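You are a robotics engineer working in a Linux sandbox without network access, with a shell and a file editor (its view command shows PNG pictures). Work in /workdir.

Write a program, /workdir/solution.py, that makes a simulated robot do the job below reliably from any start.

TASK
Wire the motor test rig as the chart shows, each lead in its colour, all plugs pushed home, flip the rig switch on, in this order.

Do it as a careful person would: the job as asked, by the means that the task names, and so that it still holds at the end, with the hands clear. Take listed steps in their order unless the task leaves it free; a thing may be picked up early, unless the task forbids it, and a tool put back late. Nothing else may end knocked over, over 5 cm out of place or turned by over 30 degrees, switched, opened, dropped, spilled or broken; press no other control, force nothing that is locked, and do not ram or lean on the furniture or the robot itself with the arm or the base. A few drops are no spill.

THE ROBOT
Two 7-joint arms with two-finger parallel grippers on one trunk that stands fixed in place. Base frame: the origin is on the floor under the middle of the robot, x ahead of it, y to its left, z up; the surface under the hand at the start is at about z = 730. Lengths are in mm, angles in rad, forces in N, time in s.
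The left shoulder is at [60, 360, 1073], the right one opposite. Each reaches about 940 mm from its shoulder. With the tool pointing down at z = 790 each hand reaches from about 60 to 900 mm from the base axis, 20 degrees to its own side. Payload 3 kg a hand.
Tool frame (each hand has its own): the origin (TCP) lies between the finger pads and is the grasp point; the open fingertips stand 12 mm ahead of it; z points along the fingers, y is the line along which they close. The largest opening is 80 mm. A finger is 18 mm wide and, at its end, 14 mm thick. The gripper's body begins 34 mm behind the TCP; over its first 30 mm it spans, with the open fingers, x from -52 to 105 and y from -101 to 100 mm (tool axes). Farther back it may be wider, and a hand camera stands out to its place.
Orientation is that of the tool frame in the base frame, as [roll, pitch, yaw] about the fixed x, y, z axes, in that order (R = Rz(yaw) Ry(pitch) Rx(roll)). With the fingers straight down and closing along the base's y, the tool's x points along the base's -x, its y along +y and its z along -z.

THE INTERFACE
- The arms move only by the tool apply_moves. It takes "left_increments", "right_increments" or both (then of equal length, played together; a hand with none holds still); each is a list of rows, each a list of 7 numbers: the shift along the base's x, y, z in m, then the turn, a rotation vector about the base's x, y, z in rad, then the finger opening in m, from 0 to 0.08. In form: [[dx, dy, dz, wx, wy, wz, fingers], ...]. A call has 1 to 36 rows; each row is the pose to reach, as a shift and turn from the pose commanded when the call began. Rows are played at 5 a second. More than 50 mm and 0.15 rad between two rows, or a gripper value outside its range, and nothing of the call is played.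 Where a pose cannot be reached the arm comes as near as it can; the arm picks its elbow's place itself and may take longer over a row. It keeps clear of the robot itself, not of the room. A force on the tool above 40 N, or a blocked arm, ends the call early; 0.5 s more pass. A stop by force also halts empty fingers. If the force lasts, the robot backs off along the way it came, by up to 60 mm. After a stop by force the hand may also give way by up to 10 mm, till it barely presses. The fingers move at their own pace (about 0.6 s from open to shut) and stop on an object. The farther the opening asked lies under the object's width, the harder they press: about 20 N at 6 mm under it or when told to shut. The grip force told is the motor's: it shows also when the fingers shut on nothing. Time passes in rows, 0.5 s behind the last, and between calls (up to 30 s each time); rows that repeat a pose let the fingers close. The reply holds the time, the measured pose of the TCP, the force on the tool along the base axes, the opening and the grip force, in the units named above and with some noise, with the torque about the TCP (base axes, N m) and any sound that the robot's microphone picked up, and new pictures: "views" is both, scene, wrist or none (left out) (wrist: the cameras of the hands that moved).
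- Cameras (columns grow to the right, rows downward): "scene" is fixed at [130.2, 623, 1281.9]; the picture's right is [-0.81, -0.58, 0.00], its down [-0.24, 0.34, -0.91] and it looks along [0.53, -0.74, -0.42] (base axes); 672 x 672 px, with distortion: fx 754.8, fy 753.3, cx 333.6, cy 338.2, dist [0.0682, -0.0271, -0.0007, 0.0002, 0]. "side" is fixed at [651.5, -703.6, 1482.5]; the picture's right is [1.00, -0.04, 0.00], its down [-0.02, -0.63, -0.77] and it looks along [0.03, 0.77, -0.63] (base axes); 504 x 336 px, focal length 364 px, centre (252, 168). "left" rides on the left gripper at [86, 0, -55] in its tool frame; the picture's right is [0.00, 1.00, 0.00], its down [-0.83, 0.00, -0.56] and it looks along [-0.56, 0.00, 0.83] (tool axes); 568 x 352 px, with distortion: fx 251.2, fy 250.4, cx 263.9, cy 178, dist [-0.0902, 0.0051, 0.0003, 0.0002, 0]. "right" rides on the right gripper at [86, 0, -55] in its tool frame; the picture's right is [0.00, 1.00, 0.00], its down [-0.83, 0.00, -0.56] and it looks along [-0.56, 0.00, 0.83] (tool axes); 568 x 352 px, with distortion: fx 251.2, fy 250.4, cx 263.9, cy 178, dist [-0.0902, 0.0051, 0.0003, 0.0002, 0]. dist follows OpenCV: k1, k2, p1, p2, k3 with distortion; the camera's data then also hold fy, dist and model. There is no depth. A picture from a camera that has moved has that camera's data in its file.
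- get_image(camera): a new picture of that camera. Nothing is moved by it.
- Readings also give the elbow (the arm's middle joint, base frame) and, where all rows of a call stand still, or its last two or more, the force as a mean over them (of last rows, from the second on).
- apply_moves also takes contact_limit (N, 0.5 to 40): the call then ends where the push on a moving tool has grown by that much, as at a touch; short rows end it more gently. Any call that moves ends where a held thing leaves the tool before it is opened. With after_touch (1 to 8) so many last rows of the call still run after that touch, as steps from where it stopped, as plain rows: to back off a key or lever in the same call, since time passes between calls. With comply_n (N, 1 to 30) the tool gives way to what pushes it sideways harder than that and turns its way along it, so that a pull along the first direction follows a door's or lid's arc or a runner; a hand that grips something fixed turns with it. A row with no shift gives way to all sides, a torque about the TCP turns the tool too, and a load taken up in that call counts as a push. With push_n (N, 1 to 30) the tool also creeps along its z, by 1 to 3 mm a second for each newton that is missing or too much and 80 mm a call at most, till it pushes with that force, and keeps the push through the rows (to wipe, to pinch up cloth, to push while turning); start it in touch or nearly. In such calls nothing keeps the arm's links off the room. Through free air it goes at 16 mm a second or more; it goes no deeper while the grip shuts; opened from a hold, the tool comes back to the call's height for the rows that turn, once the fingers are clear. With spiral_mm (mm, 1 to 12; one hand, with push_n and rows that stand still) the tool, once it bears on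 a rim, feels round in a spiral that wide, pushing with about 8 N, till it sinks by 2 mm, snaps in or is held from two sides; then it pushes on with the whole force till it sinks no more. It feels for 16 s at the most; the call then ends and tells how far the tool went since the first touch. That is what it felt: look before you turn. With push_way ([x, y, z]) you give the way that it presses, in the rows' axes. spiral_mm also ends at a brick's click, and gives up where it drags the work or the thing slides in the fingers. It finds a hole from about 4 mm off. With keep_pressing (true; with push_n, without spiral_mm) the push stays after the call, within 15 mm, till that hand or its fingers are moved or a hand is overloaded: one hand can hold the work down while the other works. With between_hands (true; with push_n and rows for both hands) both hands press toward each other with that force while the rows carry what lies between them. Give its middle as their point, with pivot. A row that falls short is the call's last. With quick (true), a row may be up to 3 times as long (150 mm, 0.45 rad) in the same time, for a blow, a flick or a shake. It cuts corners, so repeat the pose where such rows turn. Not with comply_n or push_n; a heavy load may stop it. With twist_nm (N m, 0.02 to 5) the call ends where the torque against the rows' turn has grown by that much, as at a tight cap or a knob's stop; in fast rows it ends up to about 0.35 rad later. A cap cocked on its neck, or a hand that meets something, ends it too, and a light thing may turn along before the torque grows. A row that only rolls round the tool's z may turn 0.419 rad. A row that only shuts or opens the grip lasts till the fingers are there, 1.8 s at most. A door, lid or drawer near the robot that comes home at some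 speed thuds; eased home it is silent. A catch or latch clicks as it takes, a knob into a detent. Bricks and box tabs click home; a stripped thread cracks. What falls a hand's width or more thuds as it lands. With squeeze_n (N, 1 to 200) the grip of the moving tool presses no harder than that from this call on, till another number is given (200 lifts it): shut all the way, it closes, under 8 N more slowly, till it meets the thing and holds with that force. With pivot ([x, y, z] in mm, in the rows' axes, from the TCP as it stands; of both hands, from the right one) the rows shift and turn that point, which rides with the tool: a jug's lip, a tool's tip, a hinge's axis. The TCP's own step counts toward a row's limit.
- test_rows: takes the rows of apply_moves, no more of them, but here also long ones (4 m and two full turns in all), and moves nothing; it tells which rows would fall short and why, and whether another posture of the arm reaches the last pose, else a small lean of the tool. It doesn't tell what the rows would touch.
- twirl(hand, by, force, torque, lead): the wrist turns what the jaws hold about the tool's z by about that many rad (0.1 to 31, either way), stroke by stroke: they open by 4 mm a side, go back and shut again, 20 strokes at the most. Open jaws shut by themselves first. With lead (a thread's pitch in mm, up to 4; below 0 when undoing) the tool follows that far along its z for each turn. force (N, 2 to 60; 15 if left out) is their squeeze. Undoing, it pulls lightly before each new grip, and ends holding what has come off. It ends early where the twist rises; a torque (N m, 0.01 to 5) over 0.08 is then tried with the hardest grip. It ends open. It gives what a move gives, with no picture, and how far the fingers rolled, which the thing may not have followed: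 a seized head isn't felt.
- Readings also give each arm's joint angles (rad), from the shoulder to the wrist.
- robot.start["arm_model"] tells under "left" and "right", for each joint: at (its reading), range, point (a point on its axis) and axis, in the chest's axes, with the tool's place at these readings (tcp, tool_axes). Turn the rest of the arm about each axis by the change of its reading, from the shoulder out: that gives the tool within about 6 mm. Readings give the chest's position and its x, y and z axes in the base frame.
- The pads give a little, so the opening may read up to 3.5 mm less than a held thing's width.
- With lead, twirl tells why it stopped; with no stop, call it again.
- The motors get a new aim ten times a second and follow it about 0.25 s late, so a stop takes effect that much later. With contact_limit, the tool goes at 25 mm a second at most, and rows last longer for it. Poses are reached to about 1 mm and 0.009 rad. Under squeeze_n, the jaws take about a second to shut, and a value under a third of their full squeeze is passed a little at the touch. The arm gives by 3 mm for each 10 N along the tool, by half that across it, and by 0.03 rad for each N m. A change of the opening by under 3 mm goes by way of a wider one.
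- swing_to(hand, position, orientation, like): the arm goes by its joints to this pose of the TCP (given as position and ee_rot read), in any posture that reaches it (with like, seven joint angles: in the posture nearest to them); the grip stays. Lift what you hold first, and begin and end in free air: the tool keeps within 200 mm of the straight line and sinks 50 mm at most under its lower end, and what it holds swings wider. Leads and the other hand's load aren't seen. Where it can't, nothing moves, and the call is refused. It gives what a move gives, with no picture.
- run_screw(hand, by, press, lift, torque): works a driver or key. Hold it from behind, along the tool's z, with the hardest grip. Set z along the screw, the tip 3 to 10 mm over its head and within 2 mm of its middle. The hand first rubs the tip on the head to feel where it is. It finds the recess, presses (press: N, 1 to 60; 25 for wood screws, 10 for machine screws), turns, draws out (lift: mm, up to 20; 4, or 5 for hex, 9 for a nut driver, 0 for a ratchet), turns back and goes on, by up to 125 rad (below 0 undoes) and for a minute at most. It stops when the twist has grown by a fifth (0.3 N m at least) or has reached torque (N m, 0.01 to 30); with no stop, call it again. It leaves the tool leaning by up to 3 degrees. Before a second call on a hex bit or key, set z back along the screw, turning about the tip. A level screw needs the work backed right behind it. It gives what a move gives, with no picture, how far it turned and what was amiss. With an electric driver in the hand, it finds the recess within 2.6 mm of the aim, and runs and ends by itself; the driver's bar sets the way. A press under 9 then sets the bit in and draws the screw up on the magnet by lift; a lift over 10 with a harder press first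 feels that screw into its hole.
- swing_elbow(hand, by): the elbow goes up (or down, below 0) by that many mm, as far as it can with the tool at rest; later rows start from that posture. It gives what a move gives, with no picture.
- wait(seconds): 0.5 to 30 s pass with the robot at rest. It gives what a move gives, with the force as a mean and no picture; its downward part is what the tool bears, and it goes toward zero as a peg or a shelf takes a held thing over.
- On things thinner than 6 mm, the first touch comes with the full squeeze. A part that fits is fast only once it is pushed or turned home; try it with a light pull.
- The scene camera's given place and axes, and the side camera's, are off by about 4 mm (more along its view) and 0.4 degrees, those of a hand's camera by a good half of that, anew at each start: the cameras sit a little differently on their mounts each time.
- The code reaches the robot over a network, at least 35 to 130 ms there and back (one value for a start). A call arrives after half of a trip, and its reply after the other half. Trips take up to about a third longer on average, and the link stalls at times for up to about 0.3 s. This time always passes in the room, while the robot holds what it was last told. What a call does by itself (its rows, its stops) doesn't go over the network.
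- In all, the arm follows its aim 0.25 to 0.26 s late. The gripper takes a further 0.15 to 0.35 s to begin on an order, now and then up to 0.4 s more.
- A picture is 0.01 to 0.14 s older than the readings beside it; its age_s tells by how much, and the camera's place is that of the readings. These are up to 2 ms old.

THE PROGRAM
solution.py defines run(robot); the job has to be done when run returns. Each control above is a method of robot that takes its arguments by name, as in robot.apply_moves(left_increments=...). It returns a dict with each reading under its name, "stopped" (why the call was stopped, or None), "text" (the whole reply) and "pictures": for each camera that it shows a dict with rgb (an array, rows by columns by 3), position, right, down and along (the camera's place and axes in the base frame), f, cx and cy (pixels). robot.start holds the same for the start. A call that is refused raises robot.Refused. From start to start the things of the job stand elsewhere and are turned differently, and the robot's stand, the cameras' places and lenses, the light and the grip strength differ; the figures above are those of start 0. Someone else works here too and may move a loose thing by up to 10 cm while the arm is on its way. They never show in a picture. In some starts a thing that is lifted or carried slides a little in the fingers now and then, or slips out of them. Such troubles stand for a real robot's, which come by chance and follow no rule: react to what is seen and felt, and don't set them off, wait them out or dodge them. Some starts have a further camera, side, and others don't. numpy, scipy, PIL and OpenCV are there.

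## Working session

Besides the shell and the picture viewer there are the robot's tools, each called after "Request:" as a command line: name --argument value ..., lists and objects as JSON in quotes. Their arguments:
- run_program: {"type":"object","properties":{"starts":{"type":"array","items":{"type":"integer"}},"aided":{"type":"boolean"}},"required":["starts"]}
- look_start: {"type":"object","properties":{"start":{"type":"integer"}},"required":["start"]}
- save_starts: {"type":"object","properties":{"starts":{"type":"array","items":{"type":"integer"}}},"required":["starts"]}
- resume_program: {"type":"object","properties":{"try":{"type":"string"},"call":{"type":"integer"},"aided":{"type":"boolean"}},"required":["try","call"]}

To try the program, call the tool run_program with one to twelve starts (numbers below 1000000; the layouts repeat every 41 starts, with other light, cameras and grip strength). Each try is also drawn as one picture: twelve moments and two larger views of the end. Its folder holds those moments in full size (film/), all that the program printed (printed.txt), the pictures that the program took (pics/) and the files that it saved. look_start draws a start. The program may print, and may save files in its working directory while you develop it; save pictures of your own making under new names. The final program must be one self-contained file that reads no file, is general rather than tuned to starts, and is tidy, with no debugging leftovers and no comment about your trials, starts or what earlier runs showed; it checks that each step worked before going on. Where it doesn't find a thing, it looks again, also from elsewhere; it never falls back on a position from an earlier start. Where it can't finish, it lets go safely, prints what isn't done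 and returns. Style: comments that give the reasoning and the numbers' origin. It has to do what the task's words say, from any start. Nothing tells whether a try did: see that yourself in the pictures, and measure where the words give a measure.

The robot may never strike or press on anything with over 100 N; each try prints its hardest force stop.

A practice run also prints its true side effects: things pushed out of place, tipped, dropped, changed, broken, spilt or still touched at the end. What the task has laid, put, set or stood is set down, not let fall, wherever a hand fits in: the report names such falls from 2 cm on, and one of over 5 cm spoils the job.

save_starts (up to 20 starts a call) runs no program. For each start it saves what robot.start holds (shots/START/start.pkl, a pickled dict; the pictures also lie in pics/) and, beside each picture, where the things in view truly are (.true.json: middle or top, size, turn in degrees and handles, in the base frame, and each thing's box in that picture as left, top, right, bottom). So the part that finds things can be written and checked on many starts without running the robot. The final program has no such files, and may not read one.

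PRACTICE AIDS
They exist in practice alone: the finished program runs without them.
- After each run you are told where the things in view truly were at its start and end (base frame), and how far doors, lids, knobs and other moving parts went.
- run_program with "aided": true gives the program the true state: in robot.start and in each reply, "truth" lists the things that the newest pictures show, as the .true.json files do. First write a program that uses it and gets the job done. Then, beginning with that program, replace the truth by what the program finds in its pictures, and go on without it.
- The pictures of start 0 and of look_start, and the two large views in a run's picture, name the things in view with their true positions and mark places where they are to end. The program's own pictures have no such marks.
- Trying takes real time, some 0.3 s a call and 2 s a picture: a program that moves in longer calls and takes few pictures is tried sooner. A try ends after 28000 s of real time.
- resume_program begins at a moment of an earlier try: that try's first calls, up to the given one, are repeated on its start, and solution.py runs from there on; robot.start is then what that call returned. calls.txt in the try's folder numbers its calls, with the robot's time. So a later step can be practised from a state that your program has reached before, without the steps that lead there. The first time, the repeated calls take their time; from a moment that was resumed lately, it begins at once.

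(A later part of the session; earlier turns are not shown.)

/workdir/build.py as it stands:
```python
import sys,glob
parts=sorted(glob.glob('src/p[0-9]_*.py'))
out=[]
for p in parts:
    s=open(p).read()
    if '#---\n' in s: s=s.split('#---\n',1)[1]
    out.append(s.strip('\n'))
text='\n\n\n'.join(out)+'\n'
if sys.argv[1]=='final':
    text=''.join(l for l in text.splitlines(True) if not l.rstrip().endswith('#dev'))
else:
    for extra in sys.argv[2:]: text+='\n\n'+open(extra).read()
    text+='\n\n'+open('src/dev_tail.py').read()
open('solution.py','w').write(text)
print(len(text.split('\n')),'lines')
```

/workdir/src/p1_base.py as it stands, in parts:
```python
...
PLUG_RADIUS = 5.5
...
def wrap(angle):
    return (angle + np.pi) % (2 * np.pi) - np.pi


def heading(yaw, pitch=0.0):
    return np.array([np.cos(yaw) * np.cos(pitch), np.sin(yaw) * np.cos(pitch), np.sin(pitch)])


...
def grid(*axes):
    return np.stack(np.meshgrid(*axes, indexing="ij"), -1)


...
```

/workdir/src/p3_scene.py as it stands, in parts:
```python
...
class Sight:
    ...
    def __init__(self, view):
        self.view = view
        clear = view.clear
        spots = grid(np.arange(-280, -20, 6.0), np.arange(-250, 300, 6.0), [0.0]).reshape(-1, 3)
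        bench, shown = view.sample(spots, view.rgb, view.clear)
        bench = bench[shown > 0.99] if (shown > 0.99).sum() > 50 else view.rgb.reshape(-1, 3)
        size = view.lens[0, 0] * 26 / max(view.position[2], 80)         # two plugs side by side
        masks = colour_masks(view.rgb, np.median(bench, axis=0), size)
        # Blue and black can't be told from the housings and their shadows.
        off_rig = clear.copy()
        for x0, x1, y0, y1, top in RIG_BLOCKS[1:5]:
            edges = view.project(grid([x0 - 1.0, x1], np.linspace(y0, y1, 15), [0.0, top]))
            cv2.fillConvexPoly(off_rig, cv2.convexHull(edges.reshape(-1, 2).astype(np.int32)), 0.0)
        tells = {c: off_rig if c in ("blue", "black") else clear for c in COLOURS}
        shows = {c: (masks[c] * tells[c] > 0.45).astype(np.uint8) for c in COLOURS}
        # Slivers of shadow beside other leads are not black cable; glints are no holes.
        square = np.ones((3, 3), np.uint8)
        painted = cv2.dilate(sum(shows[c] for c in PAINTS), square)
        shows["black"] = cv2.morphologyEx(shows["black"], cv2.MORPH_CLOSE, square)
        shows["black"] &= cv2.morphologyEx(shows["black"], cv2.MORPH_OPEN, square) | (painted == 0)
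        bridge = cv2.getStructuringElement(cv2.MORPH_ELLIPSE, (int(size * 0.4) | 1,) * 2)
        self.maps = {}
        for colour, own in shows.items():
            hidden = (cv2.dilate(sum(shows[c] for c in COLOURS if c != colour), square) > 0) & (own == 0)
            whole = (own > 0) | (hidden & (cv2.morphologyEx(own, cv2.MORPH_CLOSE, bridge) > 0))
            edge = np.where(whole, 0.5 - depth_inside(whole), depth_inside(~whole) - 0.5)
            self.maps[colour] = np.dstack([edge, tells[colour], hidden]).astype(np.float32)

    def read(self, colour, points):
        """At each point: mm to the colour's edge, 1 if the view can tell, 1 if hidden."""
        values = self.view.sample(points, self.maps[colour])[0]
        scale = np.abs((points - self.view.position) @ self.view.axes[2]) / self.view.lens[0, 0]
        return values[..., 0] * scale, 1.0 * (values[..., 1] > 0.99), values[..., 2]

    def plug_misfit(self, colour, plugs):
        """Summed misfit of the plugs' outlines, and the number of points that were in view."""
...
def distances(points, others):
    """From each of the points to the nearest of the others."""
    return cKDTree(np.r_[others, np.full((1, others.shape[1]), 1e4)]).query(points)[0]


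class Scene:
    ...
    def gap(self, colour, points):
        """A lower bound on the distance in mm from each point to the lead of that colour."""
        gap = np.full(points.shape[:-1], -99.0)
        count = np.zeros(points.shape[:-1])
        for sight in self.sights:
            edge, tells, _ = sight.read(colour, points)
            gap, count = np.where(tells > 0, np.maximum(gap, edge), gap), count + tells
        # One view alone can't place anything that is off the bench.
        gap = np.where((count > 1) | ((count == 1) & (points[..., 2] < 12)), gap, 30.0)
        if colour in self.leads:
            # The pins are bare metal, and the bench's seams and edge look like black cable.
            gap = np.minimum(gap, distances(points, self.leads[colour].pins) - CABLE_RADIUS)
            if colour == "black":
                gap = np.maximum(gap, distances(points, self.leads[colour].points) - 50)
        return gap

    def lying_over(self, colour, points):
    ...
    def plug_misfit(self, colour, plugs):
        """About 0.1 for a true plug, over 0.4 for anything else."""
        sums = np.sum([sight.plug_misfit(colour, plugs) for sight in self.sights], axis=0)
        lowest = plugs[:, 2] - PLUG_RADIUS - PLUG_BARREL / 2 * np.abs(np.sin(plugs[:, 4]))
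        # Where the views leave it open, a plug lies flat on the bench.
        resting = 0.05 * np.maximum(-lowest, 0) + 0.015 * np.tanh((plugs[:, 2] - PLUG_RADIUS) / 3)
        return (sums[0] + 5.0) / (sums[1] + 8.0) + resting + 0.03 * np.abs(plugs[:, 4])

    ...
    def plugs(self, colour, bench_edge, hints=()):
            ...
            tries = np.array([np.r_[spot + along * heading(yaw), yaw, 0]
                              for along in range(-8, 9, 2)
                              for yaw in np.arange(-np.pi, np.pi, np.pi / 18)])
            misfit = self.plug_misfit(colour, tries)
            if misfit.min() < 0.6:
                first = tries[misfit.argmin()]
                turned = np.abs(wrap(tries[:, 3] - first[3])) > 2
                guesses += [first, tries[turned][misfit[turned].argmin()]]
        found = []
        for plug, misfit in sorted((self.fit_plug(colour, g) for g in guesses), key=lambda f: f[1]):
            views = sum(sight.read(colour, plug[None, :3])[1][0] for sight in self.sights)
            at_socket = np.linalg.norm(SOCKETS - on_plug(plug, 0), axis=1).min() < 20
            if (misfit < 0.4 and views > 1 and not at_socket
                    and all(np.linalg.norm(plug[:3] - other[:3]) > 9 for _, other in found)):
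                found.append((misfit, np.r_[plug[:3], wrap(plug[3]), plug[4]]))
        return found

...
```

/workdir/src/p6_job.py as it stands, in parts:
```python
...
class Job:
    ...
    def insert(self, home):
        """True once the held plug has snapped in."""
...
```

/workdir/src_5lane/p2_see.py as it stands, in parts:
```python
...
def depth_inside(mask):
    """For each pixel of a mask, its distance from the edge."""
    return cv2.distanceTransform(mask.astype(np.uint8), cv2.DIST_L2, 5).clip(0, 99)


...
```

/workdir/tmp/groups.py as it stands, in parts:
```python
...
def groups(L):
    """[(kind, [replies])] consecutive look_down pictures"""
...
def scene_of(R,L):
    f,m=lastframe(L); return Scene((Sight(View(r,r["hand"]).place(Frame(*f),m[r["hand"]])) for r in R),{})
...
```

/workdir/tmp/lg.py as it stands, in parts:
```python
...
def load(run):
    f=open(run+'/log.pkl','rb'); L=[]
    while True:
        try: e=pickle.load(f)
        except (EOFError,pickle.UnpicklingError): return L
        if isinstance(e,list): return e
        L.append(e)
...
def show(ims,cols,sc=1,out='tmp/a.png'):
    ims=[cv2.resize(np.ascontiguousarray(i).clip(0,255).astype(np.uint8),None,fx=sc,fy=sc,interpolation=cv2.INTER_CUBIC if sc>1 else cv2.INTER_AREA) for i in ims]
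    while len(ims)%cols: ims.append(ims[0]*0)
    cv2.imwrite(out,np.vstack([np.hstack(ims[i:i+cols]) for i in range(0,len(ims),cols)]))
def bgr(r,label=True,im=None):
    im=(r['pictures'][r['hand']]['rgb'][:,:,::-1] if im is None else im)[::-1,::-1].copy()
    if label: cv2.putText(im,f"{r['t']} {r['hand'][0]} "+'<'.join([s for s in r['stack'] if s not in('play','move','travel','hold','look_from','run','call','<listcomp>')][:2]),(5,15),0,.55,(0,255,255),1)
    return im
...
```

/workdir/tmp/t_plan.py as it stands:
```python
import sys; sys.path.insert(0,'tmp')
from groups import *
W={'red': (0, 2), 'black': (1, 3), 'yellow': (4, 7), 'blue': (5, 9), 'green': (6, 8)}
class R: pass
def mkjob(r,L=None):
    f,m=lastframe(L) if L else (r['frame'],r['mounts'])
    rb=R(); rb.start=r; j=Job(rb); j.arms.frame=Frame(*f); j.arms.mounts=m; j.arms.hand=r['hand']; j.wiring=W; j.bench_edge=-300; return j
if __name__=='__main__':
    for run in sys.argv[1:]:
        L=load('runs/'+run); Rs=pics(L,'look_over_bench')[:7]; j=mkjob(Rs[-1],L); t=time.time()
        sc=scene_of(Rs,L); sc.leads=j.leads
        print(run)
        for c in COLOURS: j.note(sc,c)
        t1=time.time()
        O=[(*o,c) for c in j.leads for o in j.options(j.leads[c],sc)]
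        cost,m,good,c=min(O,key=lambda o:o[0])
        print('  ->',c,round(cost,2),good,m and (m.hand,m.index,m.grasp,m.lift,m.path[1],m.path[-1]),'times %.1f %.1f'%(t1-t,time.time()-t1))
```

View /workdir/tmp/a.png

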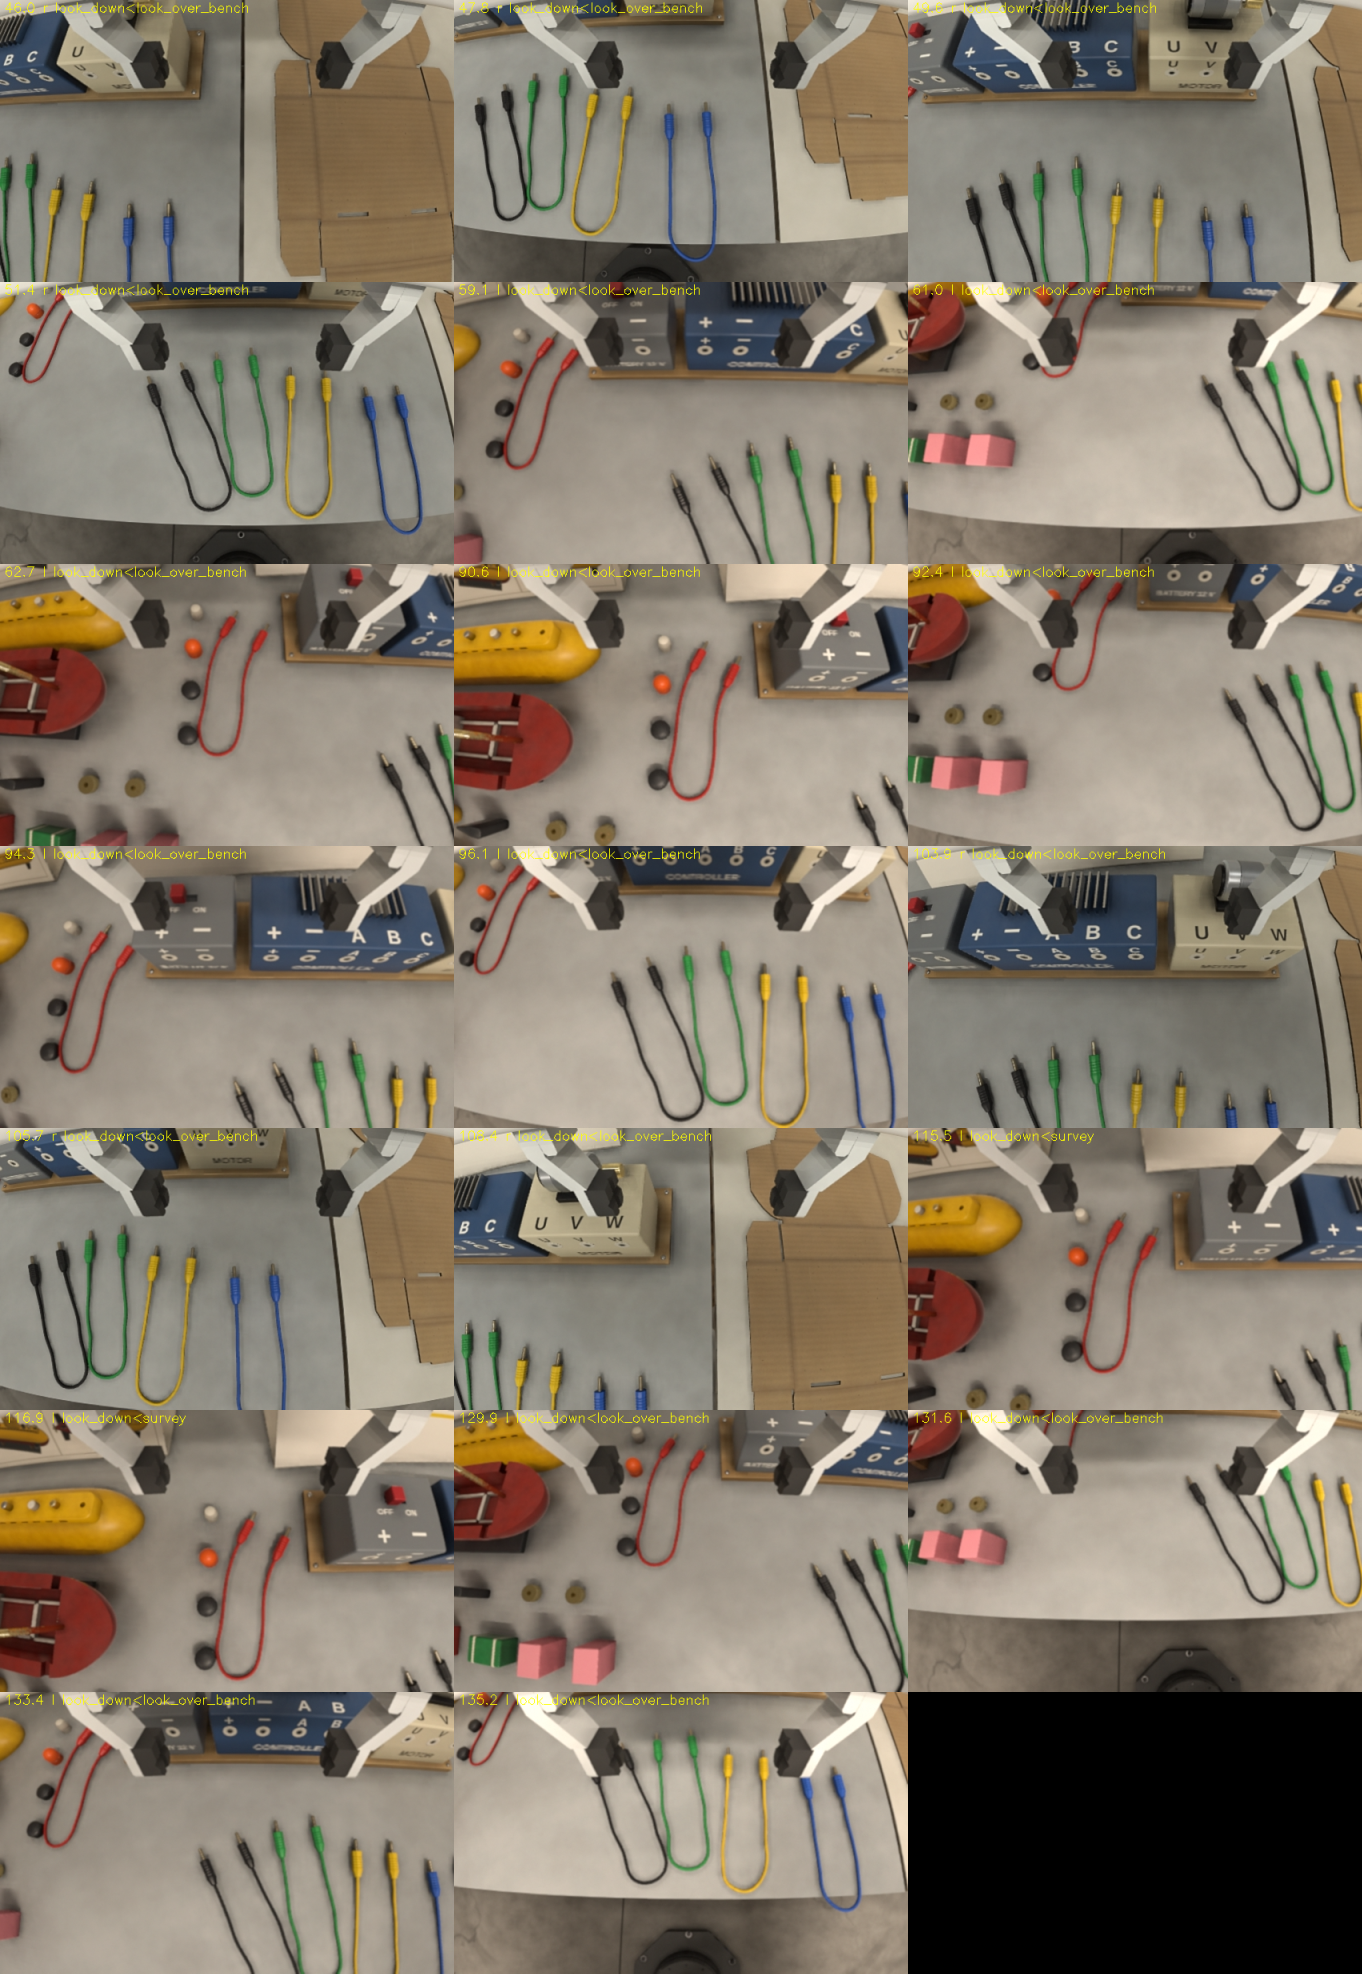

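```bash
cd /workdir && cat > tmp/t_cand.py <<'EOF'
import sys; sys.path.insert(0,'tmp')
from groups import *
run,t,colour=sys.argv[1].split(':'); L=load('runs/'+run)
kind,R=min(groups(L),key=lambda g:abs(g[1][-1]['t']-float(t))); self=scene_of(R,L); bench_edge=-300
spots = grid(np.arange(bench_edge + 8, 110, 2.0), np.arange(-380, 380, 2.0), [PLUG_RADIUS, 11])
total, count, bulk = np.zeros((3,) + spots.shape[:-1])
for sight in self.sights:
    edge, tells, _ = sight.read(colour, spots)
    total, count = total + tells * np.clip(-edge, 0, 5), count + tells
    bulk += tells * (edge < -13)
thickness = total / np.maximum(count, 1) - 0.6 / np.maximum(count, 0.1)
thickness[ndimage.maximum_filter(bulk > 0.5 * count, (17, 17, 1))] = 0
for _ in range(14):
    spot = spots[np.unravel_index(thickness.argmax(), thickness.shape)]
    tries = np.array([np.r_[spot + along * heading(yaw), yaw, 0] for along in range(-8, 9, 2) for yaw in np.arange(-np.pi, np.pi, np.pi / 18)])
    print(spot,thickness.max().round(2),count[np.unravel_index(thickness.argmax(), thickness.shape)],self.plug_misfit(colour, tries).min().round(2))
    thickness[np.linalg.norm(spots - spot, axis=-1) < 10] = 0
ims=[]
for s,r in zip(self.sights,R):
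    im=r['pictures'][r['hand']]['rgb'][:,:,::-1].copy(); m=s.maps[colour]; im[m[...,0]<0]=(255,0,255); im[m[...,1]<.5]//=2; ims.append(bgr(r,im=im))
show(ims,3,.7)
EOF
python tmp/t_cand.py 012_start3:116:red
```

```text
[  4. 344.  11.] 4.88 5.0 0.49
[  8.  352.    5.5] 4.88 5.0 0.48
[ 36.  310.    5.5] 4.87 6.0 0.2
[ 46.  306.    5.5] 4.79 6.0 0.17
[-234.  370.   11.] 4.4 1.0 0.43
[-230.  356.   11.] 4.4 1.0 0.43
[-226.   364.     5.5] 4.4 1.0 0.52
[-226.   374.     5.5] 4.4 1.0 0.46
[-220.  356.   11.] 4.4 1.0 0.46
[-218.  368.   11.] 4.4 1.0 0.51
[-212.   374.     5.5] 4.4 1.0 0.38
[-212.   362.     5.5] 4.37 1.0 0.38
[ 14.  270.    5.5] 4.16 7.0 0.3
[ 26.  264.    5.5] 4.07 6.0 0.26
```

View /workdir/tmp/a.png

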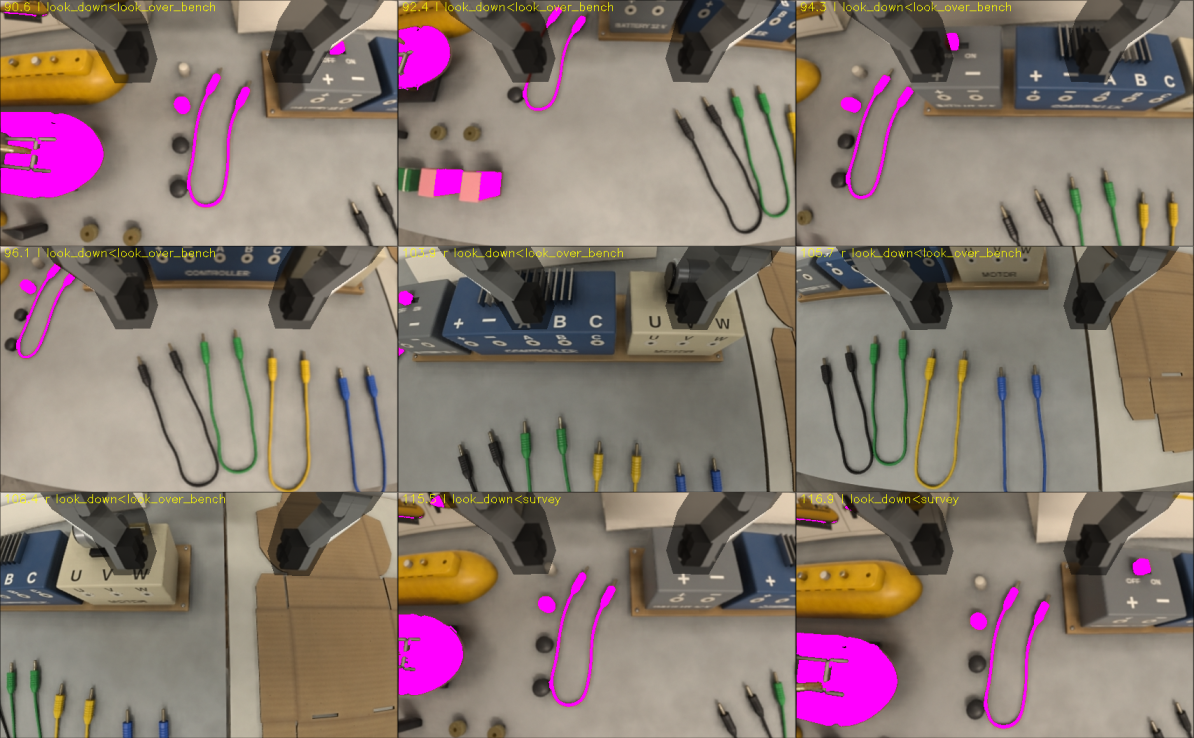

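```bash
cd /workdir && python - <<'EOF'
p='src/p3_scene.py'; s=open(p).read()
i=s.index("        thickness = total / np.maximum(count, 1) - 0.6"); j=s.index("        found = []\n        for plug, misfit in sorted(")
s=s[:i]+'''        thickness = total / np.maximum(count, 1) * (count > 1)
        thickness[ndimage.maximum_filter(bulk > 0.5 * count, (17, 17, 1))] = 0
        # Beads and blocks on the bench are as thick, so many spots get a rough trial first.
        rough = []
        while len(rough) < 30 and thickness.max() > 2.8:
            spot = spots[np.unravel_index(thickness.argmax(), thickness.shape)]
            thickness[np.linalg.norm(spots - spot, axis=-1) < 10] = 0
            tries = np.array([np.r_[spot + along * heading(yaw), yaw, 0]
                              for along in range(-8, 9, 2)
                              for yaw in np.arange(-np.pi, np.pi, np.pi / 18)])
            misfit = self.plug_misfit(colour, tries)
            first = tries[misfit.argmin()]
            turned = np.abs(wrap(tries[:, 3] - first[3])) > 2
            rough.append((misfit.min(), first, tries[turned][misfit[turned].argmin()]))
        rough.sort(key=lambda trial: trial[0])
        guesses = list(hints) + [guess for trial in rough[:6] for guess in trial[1:]]
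'''+s[j:]
s=s.replace('''        spots = grid(np.arange(bench_edge + 8, 110, 2.0), np.arange(-380, 380, 2.0),
                     [PLUG_RADIUS, 11])
        total, count, bulk''','''        spots = grid(np.arange(bench_edge + 8, 110, 2.0), np.arange(-380, 380, 2.0),
                     [PLUG_RADIUS, 11])
        total, count, bulk''')
s=s.replace('''        thickness = total / np.maximum(count, 1) * (count > 1)
''','''        thickness = total / np.maximum(count, 1) * (count > 1)
        thickness[(spots[..., 0] > -10) & (np.abs(spots[..., 1]) < 230)] = 0        # the rig
''')
open(p,'w').write(s)
EOF
sed -i "s/Rs=pics(L,'look_over_bench')\[:7\]/Rs=(pics(L,'look_over_bench') or pics(L,'survey'))[:7]/" tmp/t_plan.py
python tmp/t_plan.py 012_start3 012_start13 007_start20 007_start31 007_start33 2>&1 | cut -c1-260
```

```text
012_start3
  note red ([0.13, 0.27, 0.91], [[45.0, 305.8, 5.8, -0.5], [22.4, 265.2, 5.8, -0.5]], [-119.0, 323.0, 2.0])
  note black ([0.22, 0.25, 0.95], [[-144.7, 114.5, 5.5, 0.4], [-125.1, 72.7, 5.5, 0.4]], [-280.0, 28.0, 2.0])
  note yellow ([0.13, 0.13, 0.79], [[-134.1, -58.1, 5.5, -0.1], [-136.8, -104.0, 5.5, -0.1]], [-291.0, -70.0, 2.0])
  note blue ([0.08, 0.09, 0.93], [[-158.2, -204.0, 5.5, 0.1], [-161.5, -158.0, 5.5, 0.1]], [-316.0, -191.0, 2.0])
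  note green ([0.08, 0.09, 1.07], [[-105.4, -12.4, 5.5, 0.1], [-112.3, 33.3, 5.5, 0.1]], [-267.0, -12.0, 2.0])
    red  [0.54, 2.43] 0.0
    black  [1.12] 0.0
    yellow  [1.53] 0.0
    blue  [1.01, 2.84] 0.0
    green  [0.72] 0.0
  -> red 0.54 True ('left', 28, array([-108.3,  332.8,   12.7,    3.6,    0. ]), [array([-90. , 290. , 277.5,   3.6,   0. ])], array([-69.9, 250. , 232.5,  -1.6,   0. ]), array([-280. ,  250. ,   14.7,   -1.6,    0. ])) times 10.0 8.8
012_start13
  note red ([0.12, 0.15, 0.93], [[-34.1, 238.1, 5.8, 0.2], [-56.3, 272.0, 5.5, 1.1]], [-171.0, 167.0, 2.0])
  note black ([0.18, 0.25, 0.95], [[-84.5, 145.1, 5.5, -1.0], [-54.5, 191.0, 5.5, -0.4]], [-176.0, 278.0, 1.0])
  note yellow ([0.13, 0.14, 0.84], [[-65.4, -122.6, 5.8, -0.6], [-39.6, -84.5, 5.5, -0.6]], [-182.0, -16.0, 2.0])
  note blue ([0.09, 0.1, 0.92], [[-166.4, -146.1, 5.5, -0.2], [-156.4, -101.3, 5.5, -0.2]], [-314.0, -90.0, 2.0])
  note green ([0.11, 0.12, 1.11], [[-128.5, 81.7, 5.2, 0.0], [-127.5, 35.8, 5.2, -0.0]], [-288.0, 56.0, 2.0])
    red {'black'} [3.19, 3.38] 0.0
    black  [3.65, 2.75] 1.13
    yellow  [0.49, 1.43] 0.0
    blue  [1.79] 0.57
    green  [0.61] 0.0
  -> yellow 0.49 True ('right', 31, array([-178.6,  -12.2,   12.7,    0.8,    0. ]), [array([-123.8,  -52.4,  266.3,    0.8,    0. ])], array([ -80.7, -250. ,  221.3,    1.6,    0. ]), array([-280. , -250. ,   14.7,    1.6,    0. ])) times 9.4 8.5
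007_start20
  note red ([0.14, 0.19, 0.96], [[-115.5, 180.9, 6.5, -0.4], [-103.0, 202.2, 6.2, -0.1]], [-262.0, 233.0, 24.0])
  note black ([0.16, 0.17, 1.1], [[-50.8, 237.0, 5.5, 0.0], [-45.3, 205.7, 5.5, -0.2]], [-206.0, 221.0, 20.0])
  note yellow ([0.11, 0.12, 0.81], [[-36.8, 40.5, 5.5, -0.0], [-35.8, -5.5, 5.5, -0.0]], [-192.0, 17.0, 2.0])
  note blue ([0.1, 0.12, 0.92], [[-48.5, -117.3, 5.5, 0.3], [-34.3, -161.1, 5.5, 0.3]], [-190.0, -186.0, 2.0])
  note green ([0.07, 0.08, 1.11], [[-77.0, 77.4, 5.5, -0.3], [-61.0, 119.8, 5.8, -0.3]], [-218.0, 155.0, 2.0])
    red {'black'} [2.55, 3.0] 0.0
    black  [2.96, 2.66] 0.0
    yellow  [0.69] 0.0
    blue  [0.47, 1.0] 0.0
    green  [0.61] 0.0
  -> blue 0.47 True ('right', 31, array([-187.5, -189.9,   12.7,    2.1,    0. ]), [array([-123.6, -167.5,  266.3,    2.1,    0. ])], array([ -80.7, -250. ,  221.3,    1.6,    0. ]), array([-280. , -250. ,   14.7,    1.6,    0. ])) times 10.1 7.3
007_start31
  note red ([0.1, 0.11, 1.03], [[-122.6, 228.7, 5.5, -0.5], [-143.7, 187.5, 5.5, -0.4]], [-277.0, 275.0, 3.0])
  note black ([0.17, 0.19, 0.93], [[-71.1, 67.9, 5.5, 0.8], [-107.8, 84.7, 5.5, 0.7]], [-191.0, -46.0, 2.0])
  note yellow ([0.12, 0.13, 0.74], [[-98.5, -94.2, 5.5, 0.1], [-99.6, -135.8, 5.5, 0.1]], [-255.0, -126.0, 3.0])
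  note blue ([0.11, 0.11, 0.98], [[-117.2, -229.7, 5.8, -0.4], [-105.8, -188.5, 5.8, -0.4]], [-257.0, -154.0, 7.0])
  note green ([0.09, 0.1, 1.01], [[-78.7, -42.1, 6.0, -1.1], [-40.5, 15.5, 6.8, -0.0]], [-186.0, 62.0, 7.0])
    red  [0.71, 2.6] 0.0
    black {'green'} [3.23] 0.38
    yellow {'blue'} [3.84] 0.11
    blue {'yellow'} [1.76, 3.87] 0.11
    green {'black'} [3.16] 0.11
  -> red 0.71 True ('left', 33, array([-277.5,  265.2,   12.7,    4.8,    0. ]), [array([-210. ,  241. ,  277.5,    4.8,    0. ])], array([-69.9, 250. , 232.5,  -1.6,   0. ]), array([-280. ,  250. ,   14.7,   -1.6,    0. ])) times 8.4 6.4
007_start33
  note red ([0.1, 0.1, 0.9], [[-53.0, 184.0, 5.8, 0.3], [-68.5, 227.1, 5.8, 0.3]], [-211.0, 153.0, 2.0])
  note black ([0.19, 0.21, 0.86], [[-101.7, 81.0, 5.2, -0.5], [-109.2, 117.5, 6.2, 0.3]], [-258.0, 121.0, 3.0])
  note yellow ([0.11, 0.14, 0.73], [[-154.1, -67.4, 5.5, -0.0], [-157.0, -114.2, 5.5, -0.0]], [-311.0, -81.0, 2.0])
  note blue ([0.09, 0.1, 1.01], [[-38.0, -78.8, 5.5, -0.0], [-38.5, -124.8, 5.5, -0.0]], [-195.0, -100.0, 3.0])
  note green ([0.08, 0.09, 1.07], [[-115.5, -25.9, 5.5, -0.4], [-87.3, 4.0, 5.5, -0.5]], [-235.0, 74.0, 2.0])
    red  [0.42, 2.31] 0.0
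    black  [2.88] 0.0
    yellow  [1.1] 0.0
    blue {'yellow'} [1.85] 0.0
    green  [0.48] 0.0
  -> red 0.42 True ('left', 32, array([-210.9,  157.5,   12.7,   -1.6,    0. ]), [array([-145.2,  178.2,  271.9,   -1.6,    0. ])], array([-75.3, 250. , 226.9,  -1.6,   0. ]), array([-280. ,  250. ,   14.7,   -1.6,    0. ])) times 8.8 6.5
```

```bash
cd /workdir && python - <<'EOF'
import json,glob,numpy as np,cv2
ims=[]
for i in (3,12,18,22,23,24,30,7,32,34):
    th={}
    for f in glob.glob(f'shots/{i}/pics/*.true.json'):
        for x in json.load(open(f))['things']: th[(x['name'],tuple(x['centre']))]=x
    sw=[x for x in th.values() if 'switch' in x['name']][0]; o=np.array(sw['centre'][:2])-[50,176]
    print(i,o,[(np.array(x['centre'][:2])-o).round().tolist() for x in th.values() if x['name']=='red test plug'],[(np.array(x['corners'])[:,:2]-o).round().tolist() for x in th.values() if x['name']=='red test lead'])
    if len(ims)<6 and i!=3: ims.append(cv2.imread(glob.glob(f'shots/{i}/pics/*left.png')[0])[::-1,::-1])
cv2.imwrite('tmp/a.png',np.vstack([np.hstack(ims[:3]),np.hstack(ims[3:])]))
EOF
```

```text
3 [720. -19.] [[47.0, 305.0], [27.0, 264.0]] [[[-116.0, 301.0], [7.0, 273.0], [28.0, 315.0], [-113.0, 332.0]]]
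12 [770. -69.] [[27.0, 307.0], [5.0, 266.0]] [[[-137.0, 302.0], [-14.0, 276.0], [8.0, 317.0], [-133.0, 333.0]]]
18 [720. -69.] [[-57.0, 289.0], [-80.0, 249.0]] [[[-212.0, 332.0], [-98.0, 259.0], [-75.0, 299.0], [-199.0, 356.0]]]
22 [620.  81.] [[19.0, 307.0], [14.0, 261.0]] [[[-141.0, 285.0], [-8.0, 264.0], [-3.0, 310.0], [-139.0, 313.0]]]
23 [770. -19.] [[26.0, 288.0], [21.0, 242.0]] [[[-134.0, 266.0], [-1.0, 244.0], [4.0, 290.0], [-132.0, 293.0]]]
24 [670. -19.] [[-33.0, 304.0], [-52.0, 262.0]] [[[-192.0, 334.0], [-72.0, 272.0], [-52.0, 313.0], [-181.0, 359.0]]]
30 [670.  81.] [[28.0, 288.0], [16.0, 244.0]] [[[-133.0, 292.0], [-5.0, 249.0], [7.0, 294.0], [-127.0, 318.0]]]
7 [670.  81.] [[-18.0, 305.0], [-14.0, 259.0]] [[[-174.0, 281.0], [-171.0, 253.0], [-36.0, 258.0], [-39.0, 303.0]]]
32 [620.  31.] [[-35.0, 302.0], [-31.0, 256.0]] [[[-191.0, 276.0], [-188.0, 249.0], [-53.0, 255.0], [-57.0, 300.0]]]
34 [ 720. -119.] [[-61.0, 299.0], [-36.0, 261.0]] [[[-187.0, 204.0], [-171.0, 181.0], [-54.0, 249.0], [-79.0, 288.0]]]
```

View /workdir/tmp/a.png

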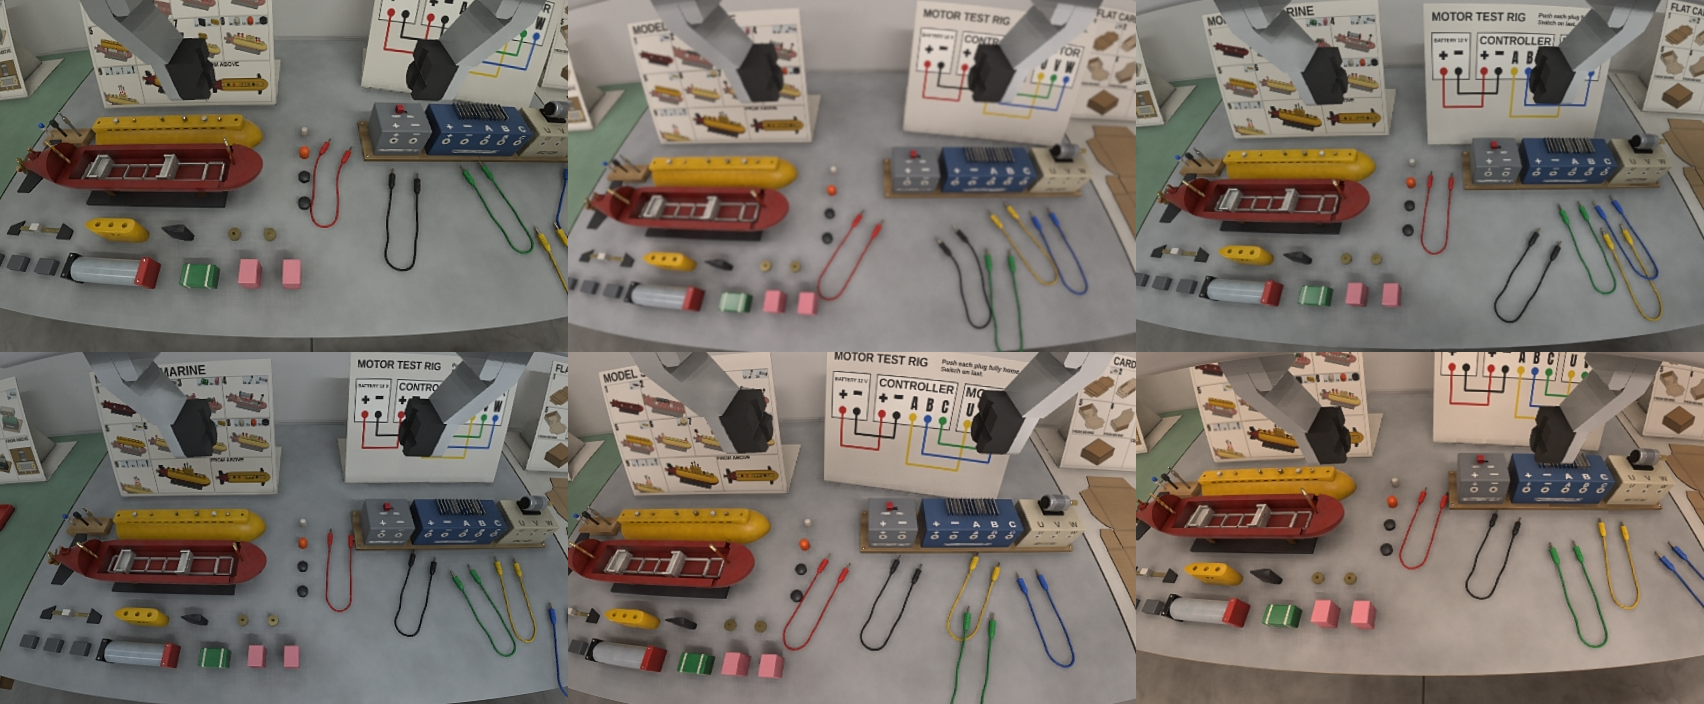

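```bash
cd /workdir && python - <<'EOF'
p='src/p3_scene.py'; s=open(p).read()
s=s.replace('''            self.maps[colour] = np.dstack([edge, tells[colour], hidden]).astype(np.float32)
''','''            self.maps[colour] = np.dstack([edge, tells[colour], hidden]).astype(np.float32)
        lumps = cv2.morphologyEx(shows["black"], cv2.MORPH_OPEN, bridge) > 0
        self.maps["black lumps"] = np.dstack([depth_inside(~lumps) - 0.5, off_rig, 0 * off_rig])
''')
s=s.replace('''                gap = np.maximum(gap, distances(points, self.leads[colour].points) - 50)
''','''                gap = np.maximum(gap, distances(points, self.leads[colour].points) - 50)
                gap = np.minimum(gap, self.gap("black lumps", points))
''')
open(p,'w').write(s)
EOF
python tmp/t_plan.py 012_start3 2>&1 | cut -c1-260 | tail -7; python build.py dev
```

```text
  note green ([0.08, 0.09, 1.07], [[-105.4, -12.4, 5.5, 0.1], [-112.3, 33.3, 5.5, 0.1]], [-267.0, -12.0, 2.0])
    red  [0.55, 2.44] 0.0
    black  [1.12] 0.0
    yellow  [1.53] 0.0
    blue  [1.01, 2.84] 0.0
    green  [0.72] 0.0
  -> red 0.55 True ('left', 28, array([-108.3,  332.8,   12.7,    3.6,    0. ]), [array([-90. , 290. , 277.5,   3.6,   0. ])], array([-69.9, 250. , 232.5,  -1.6,   0. ]), array([-280. ,  250. ,   14.7,   -1.6,    0. ])) times 11.2 8.4
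1671 lines
```

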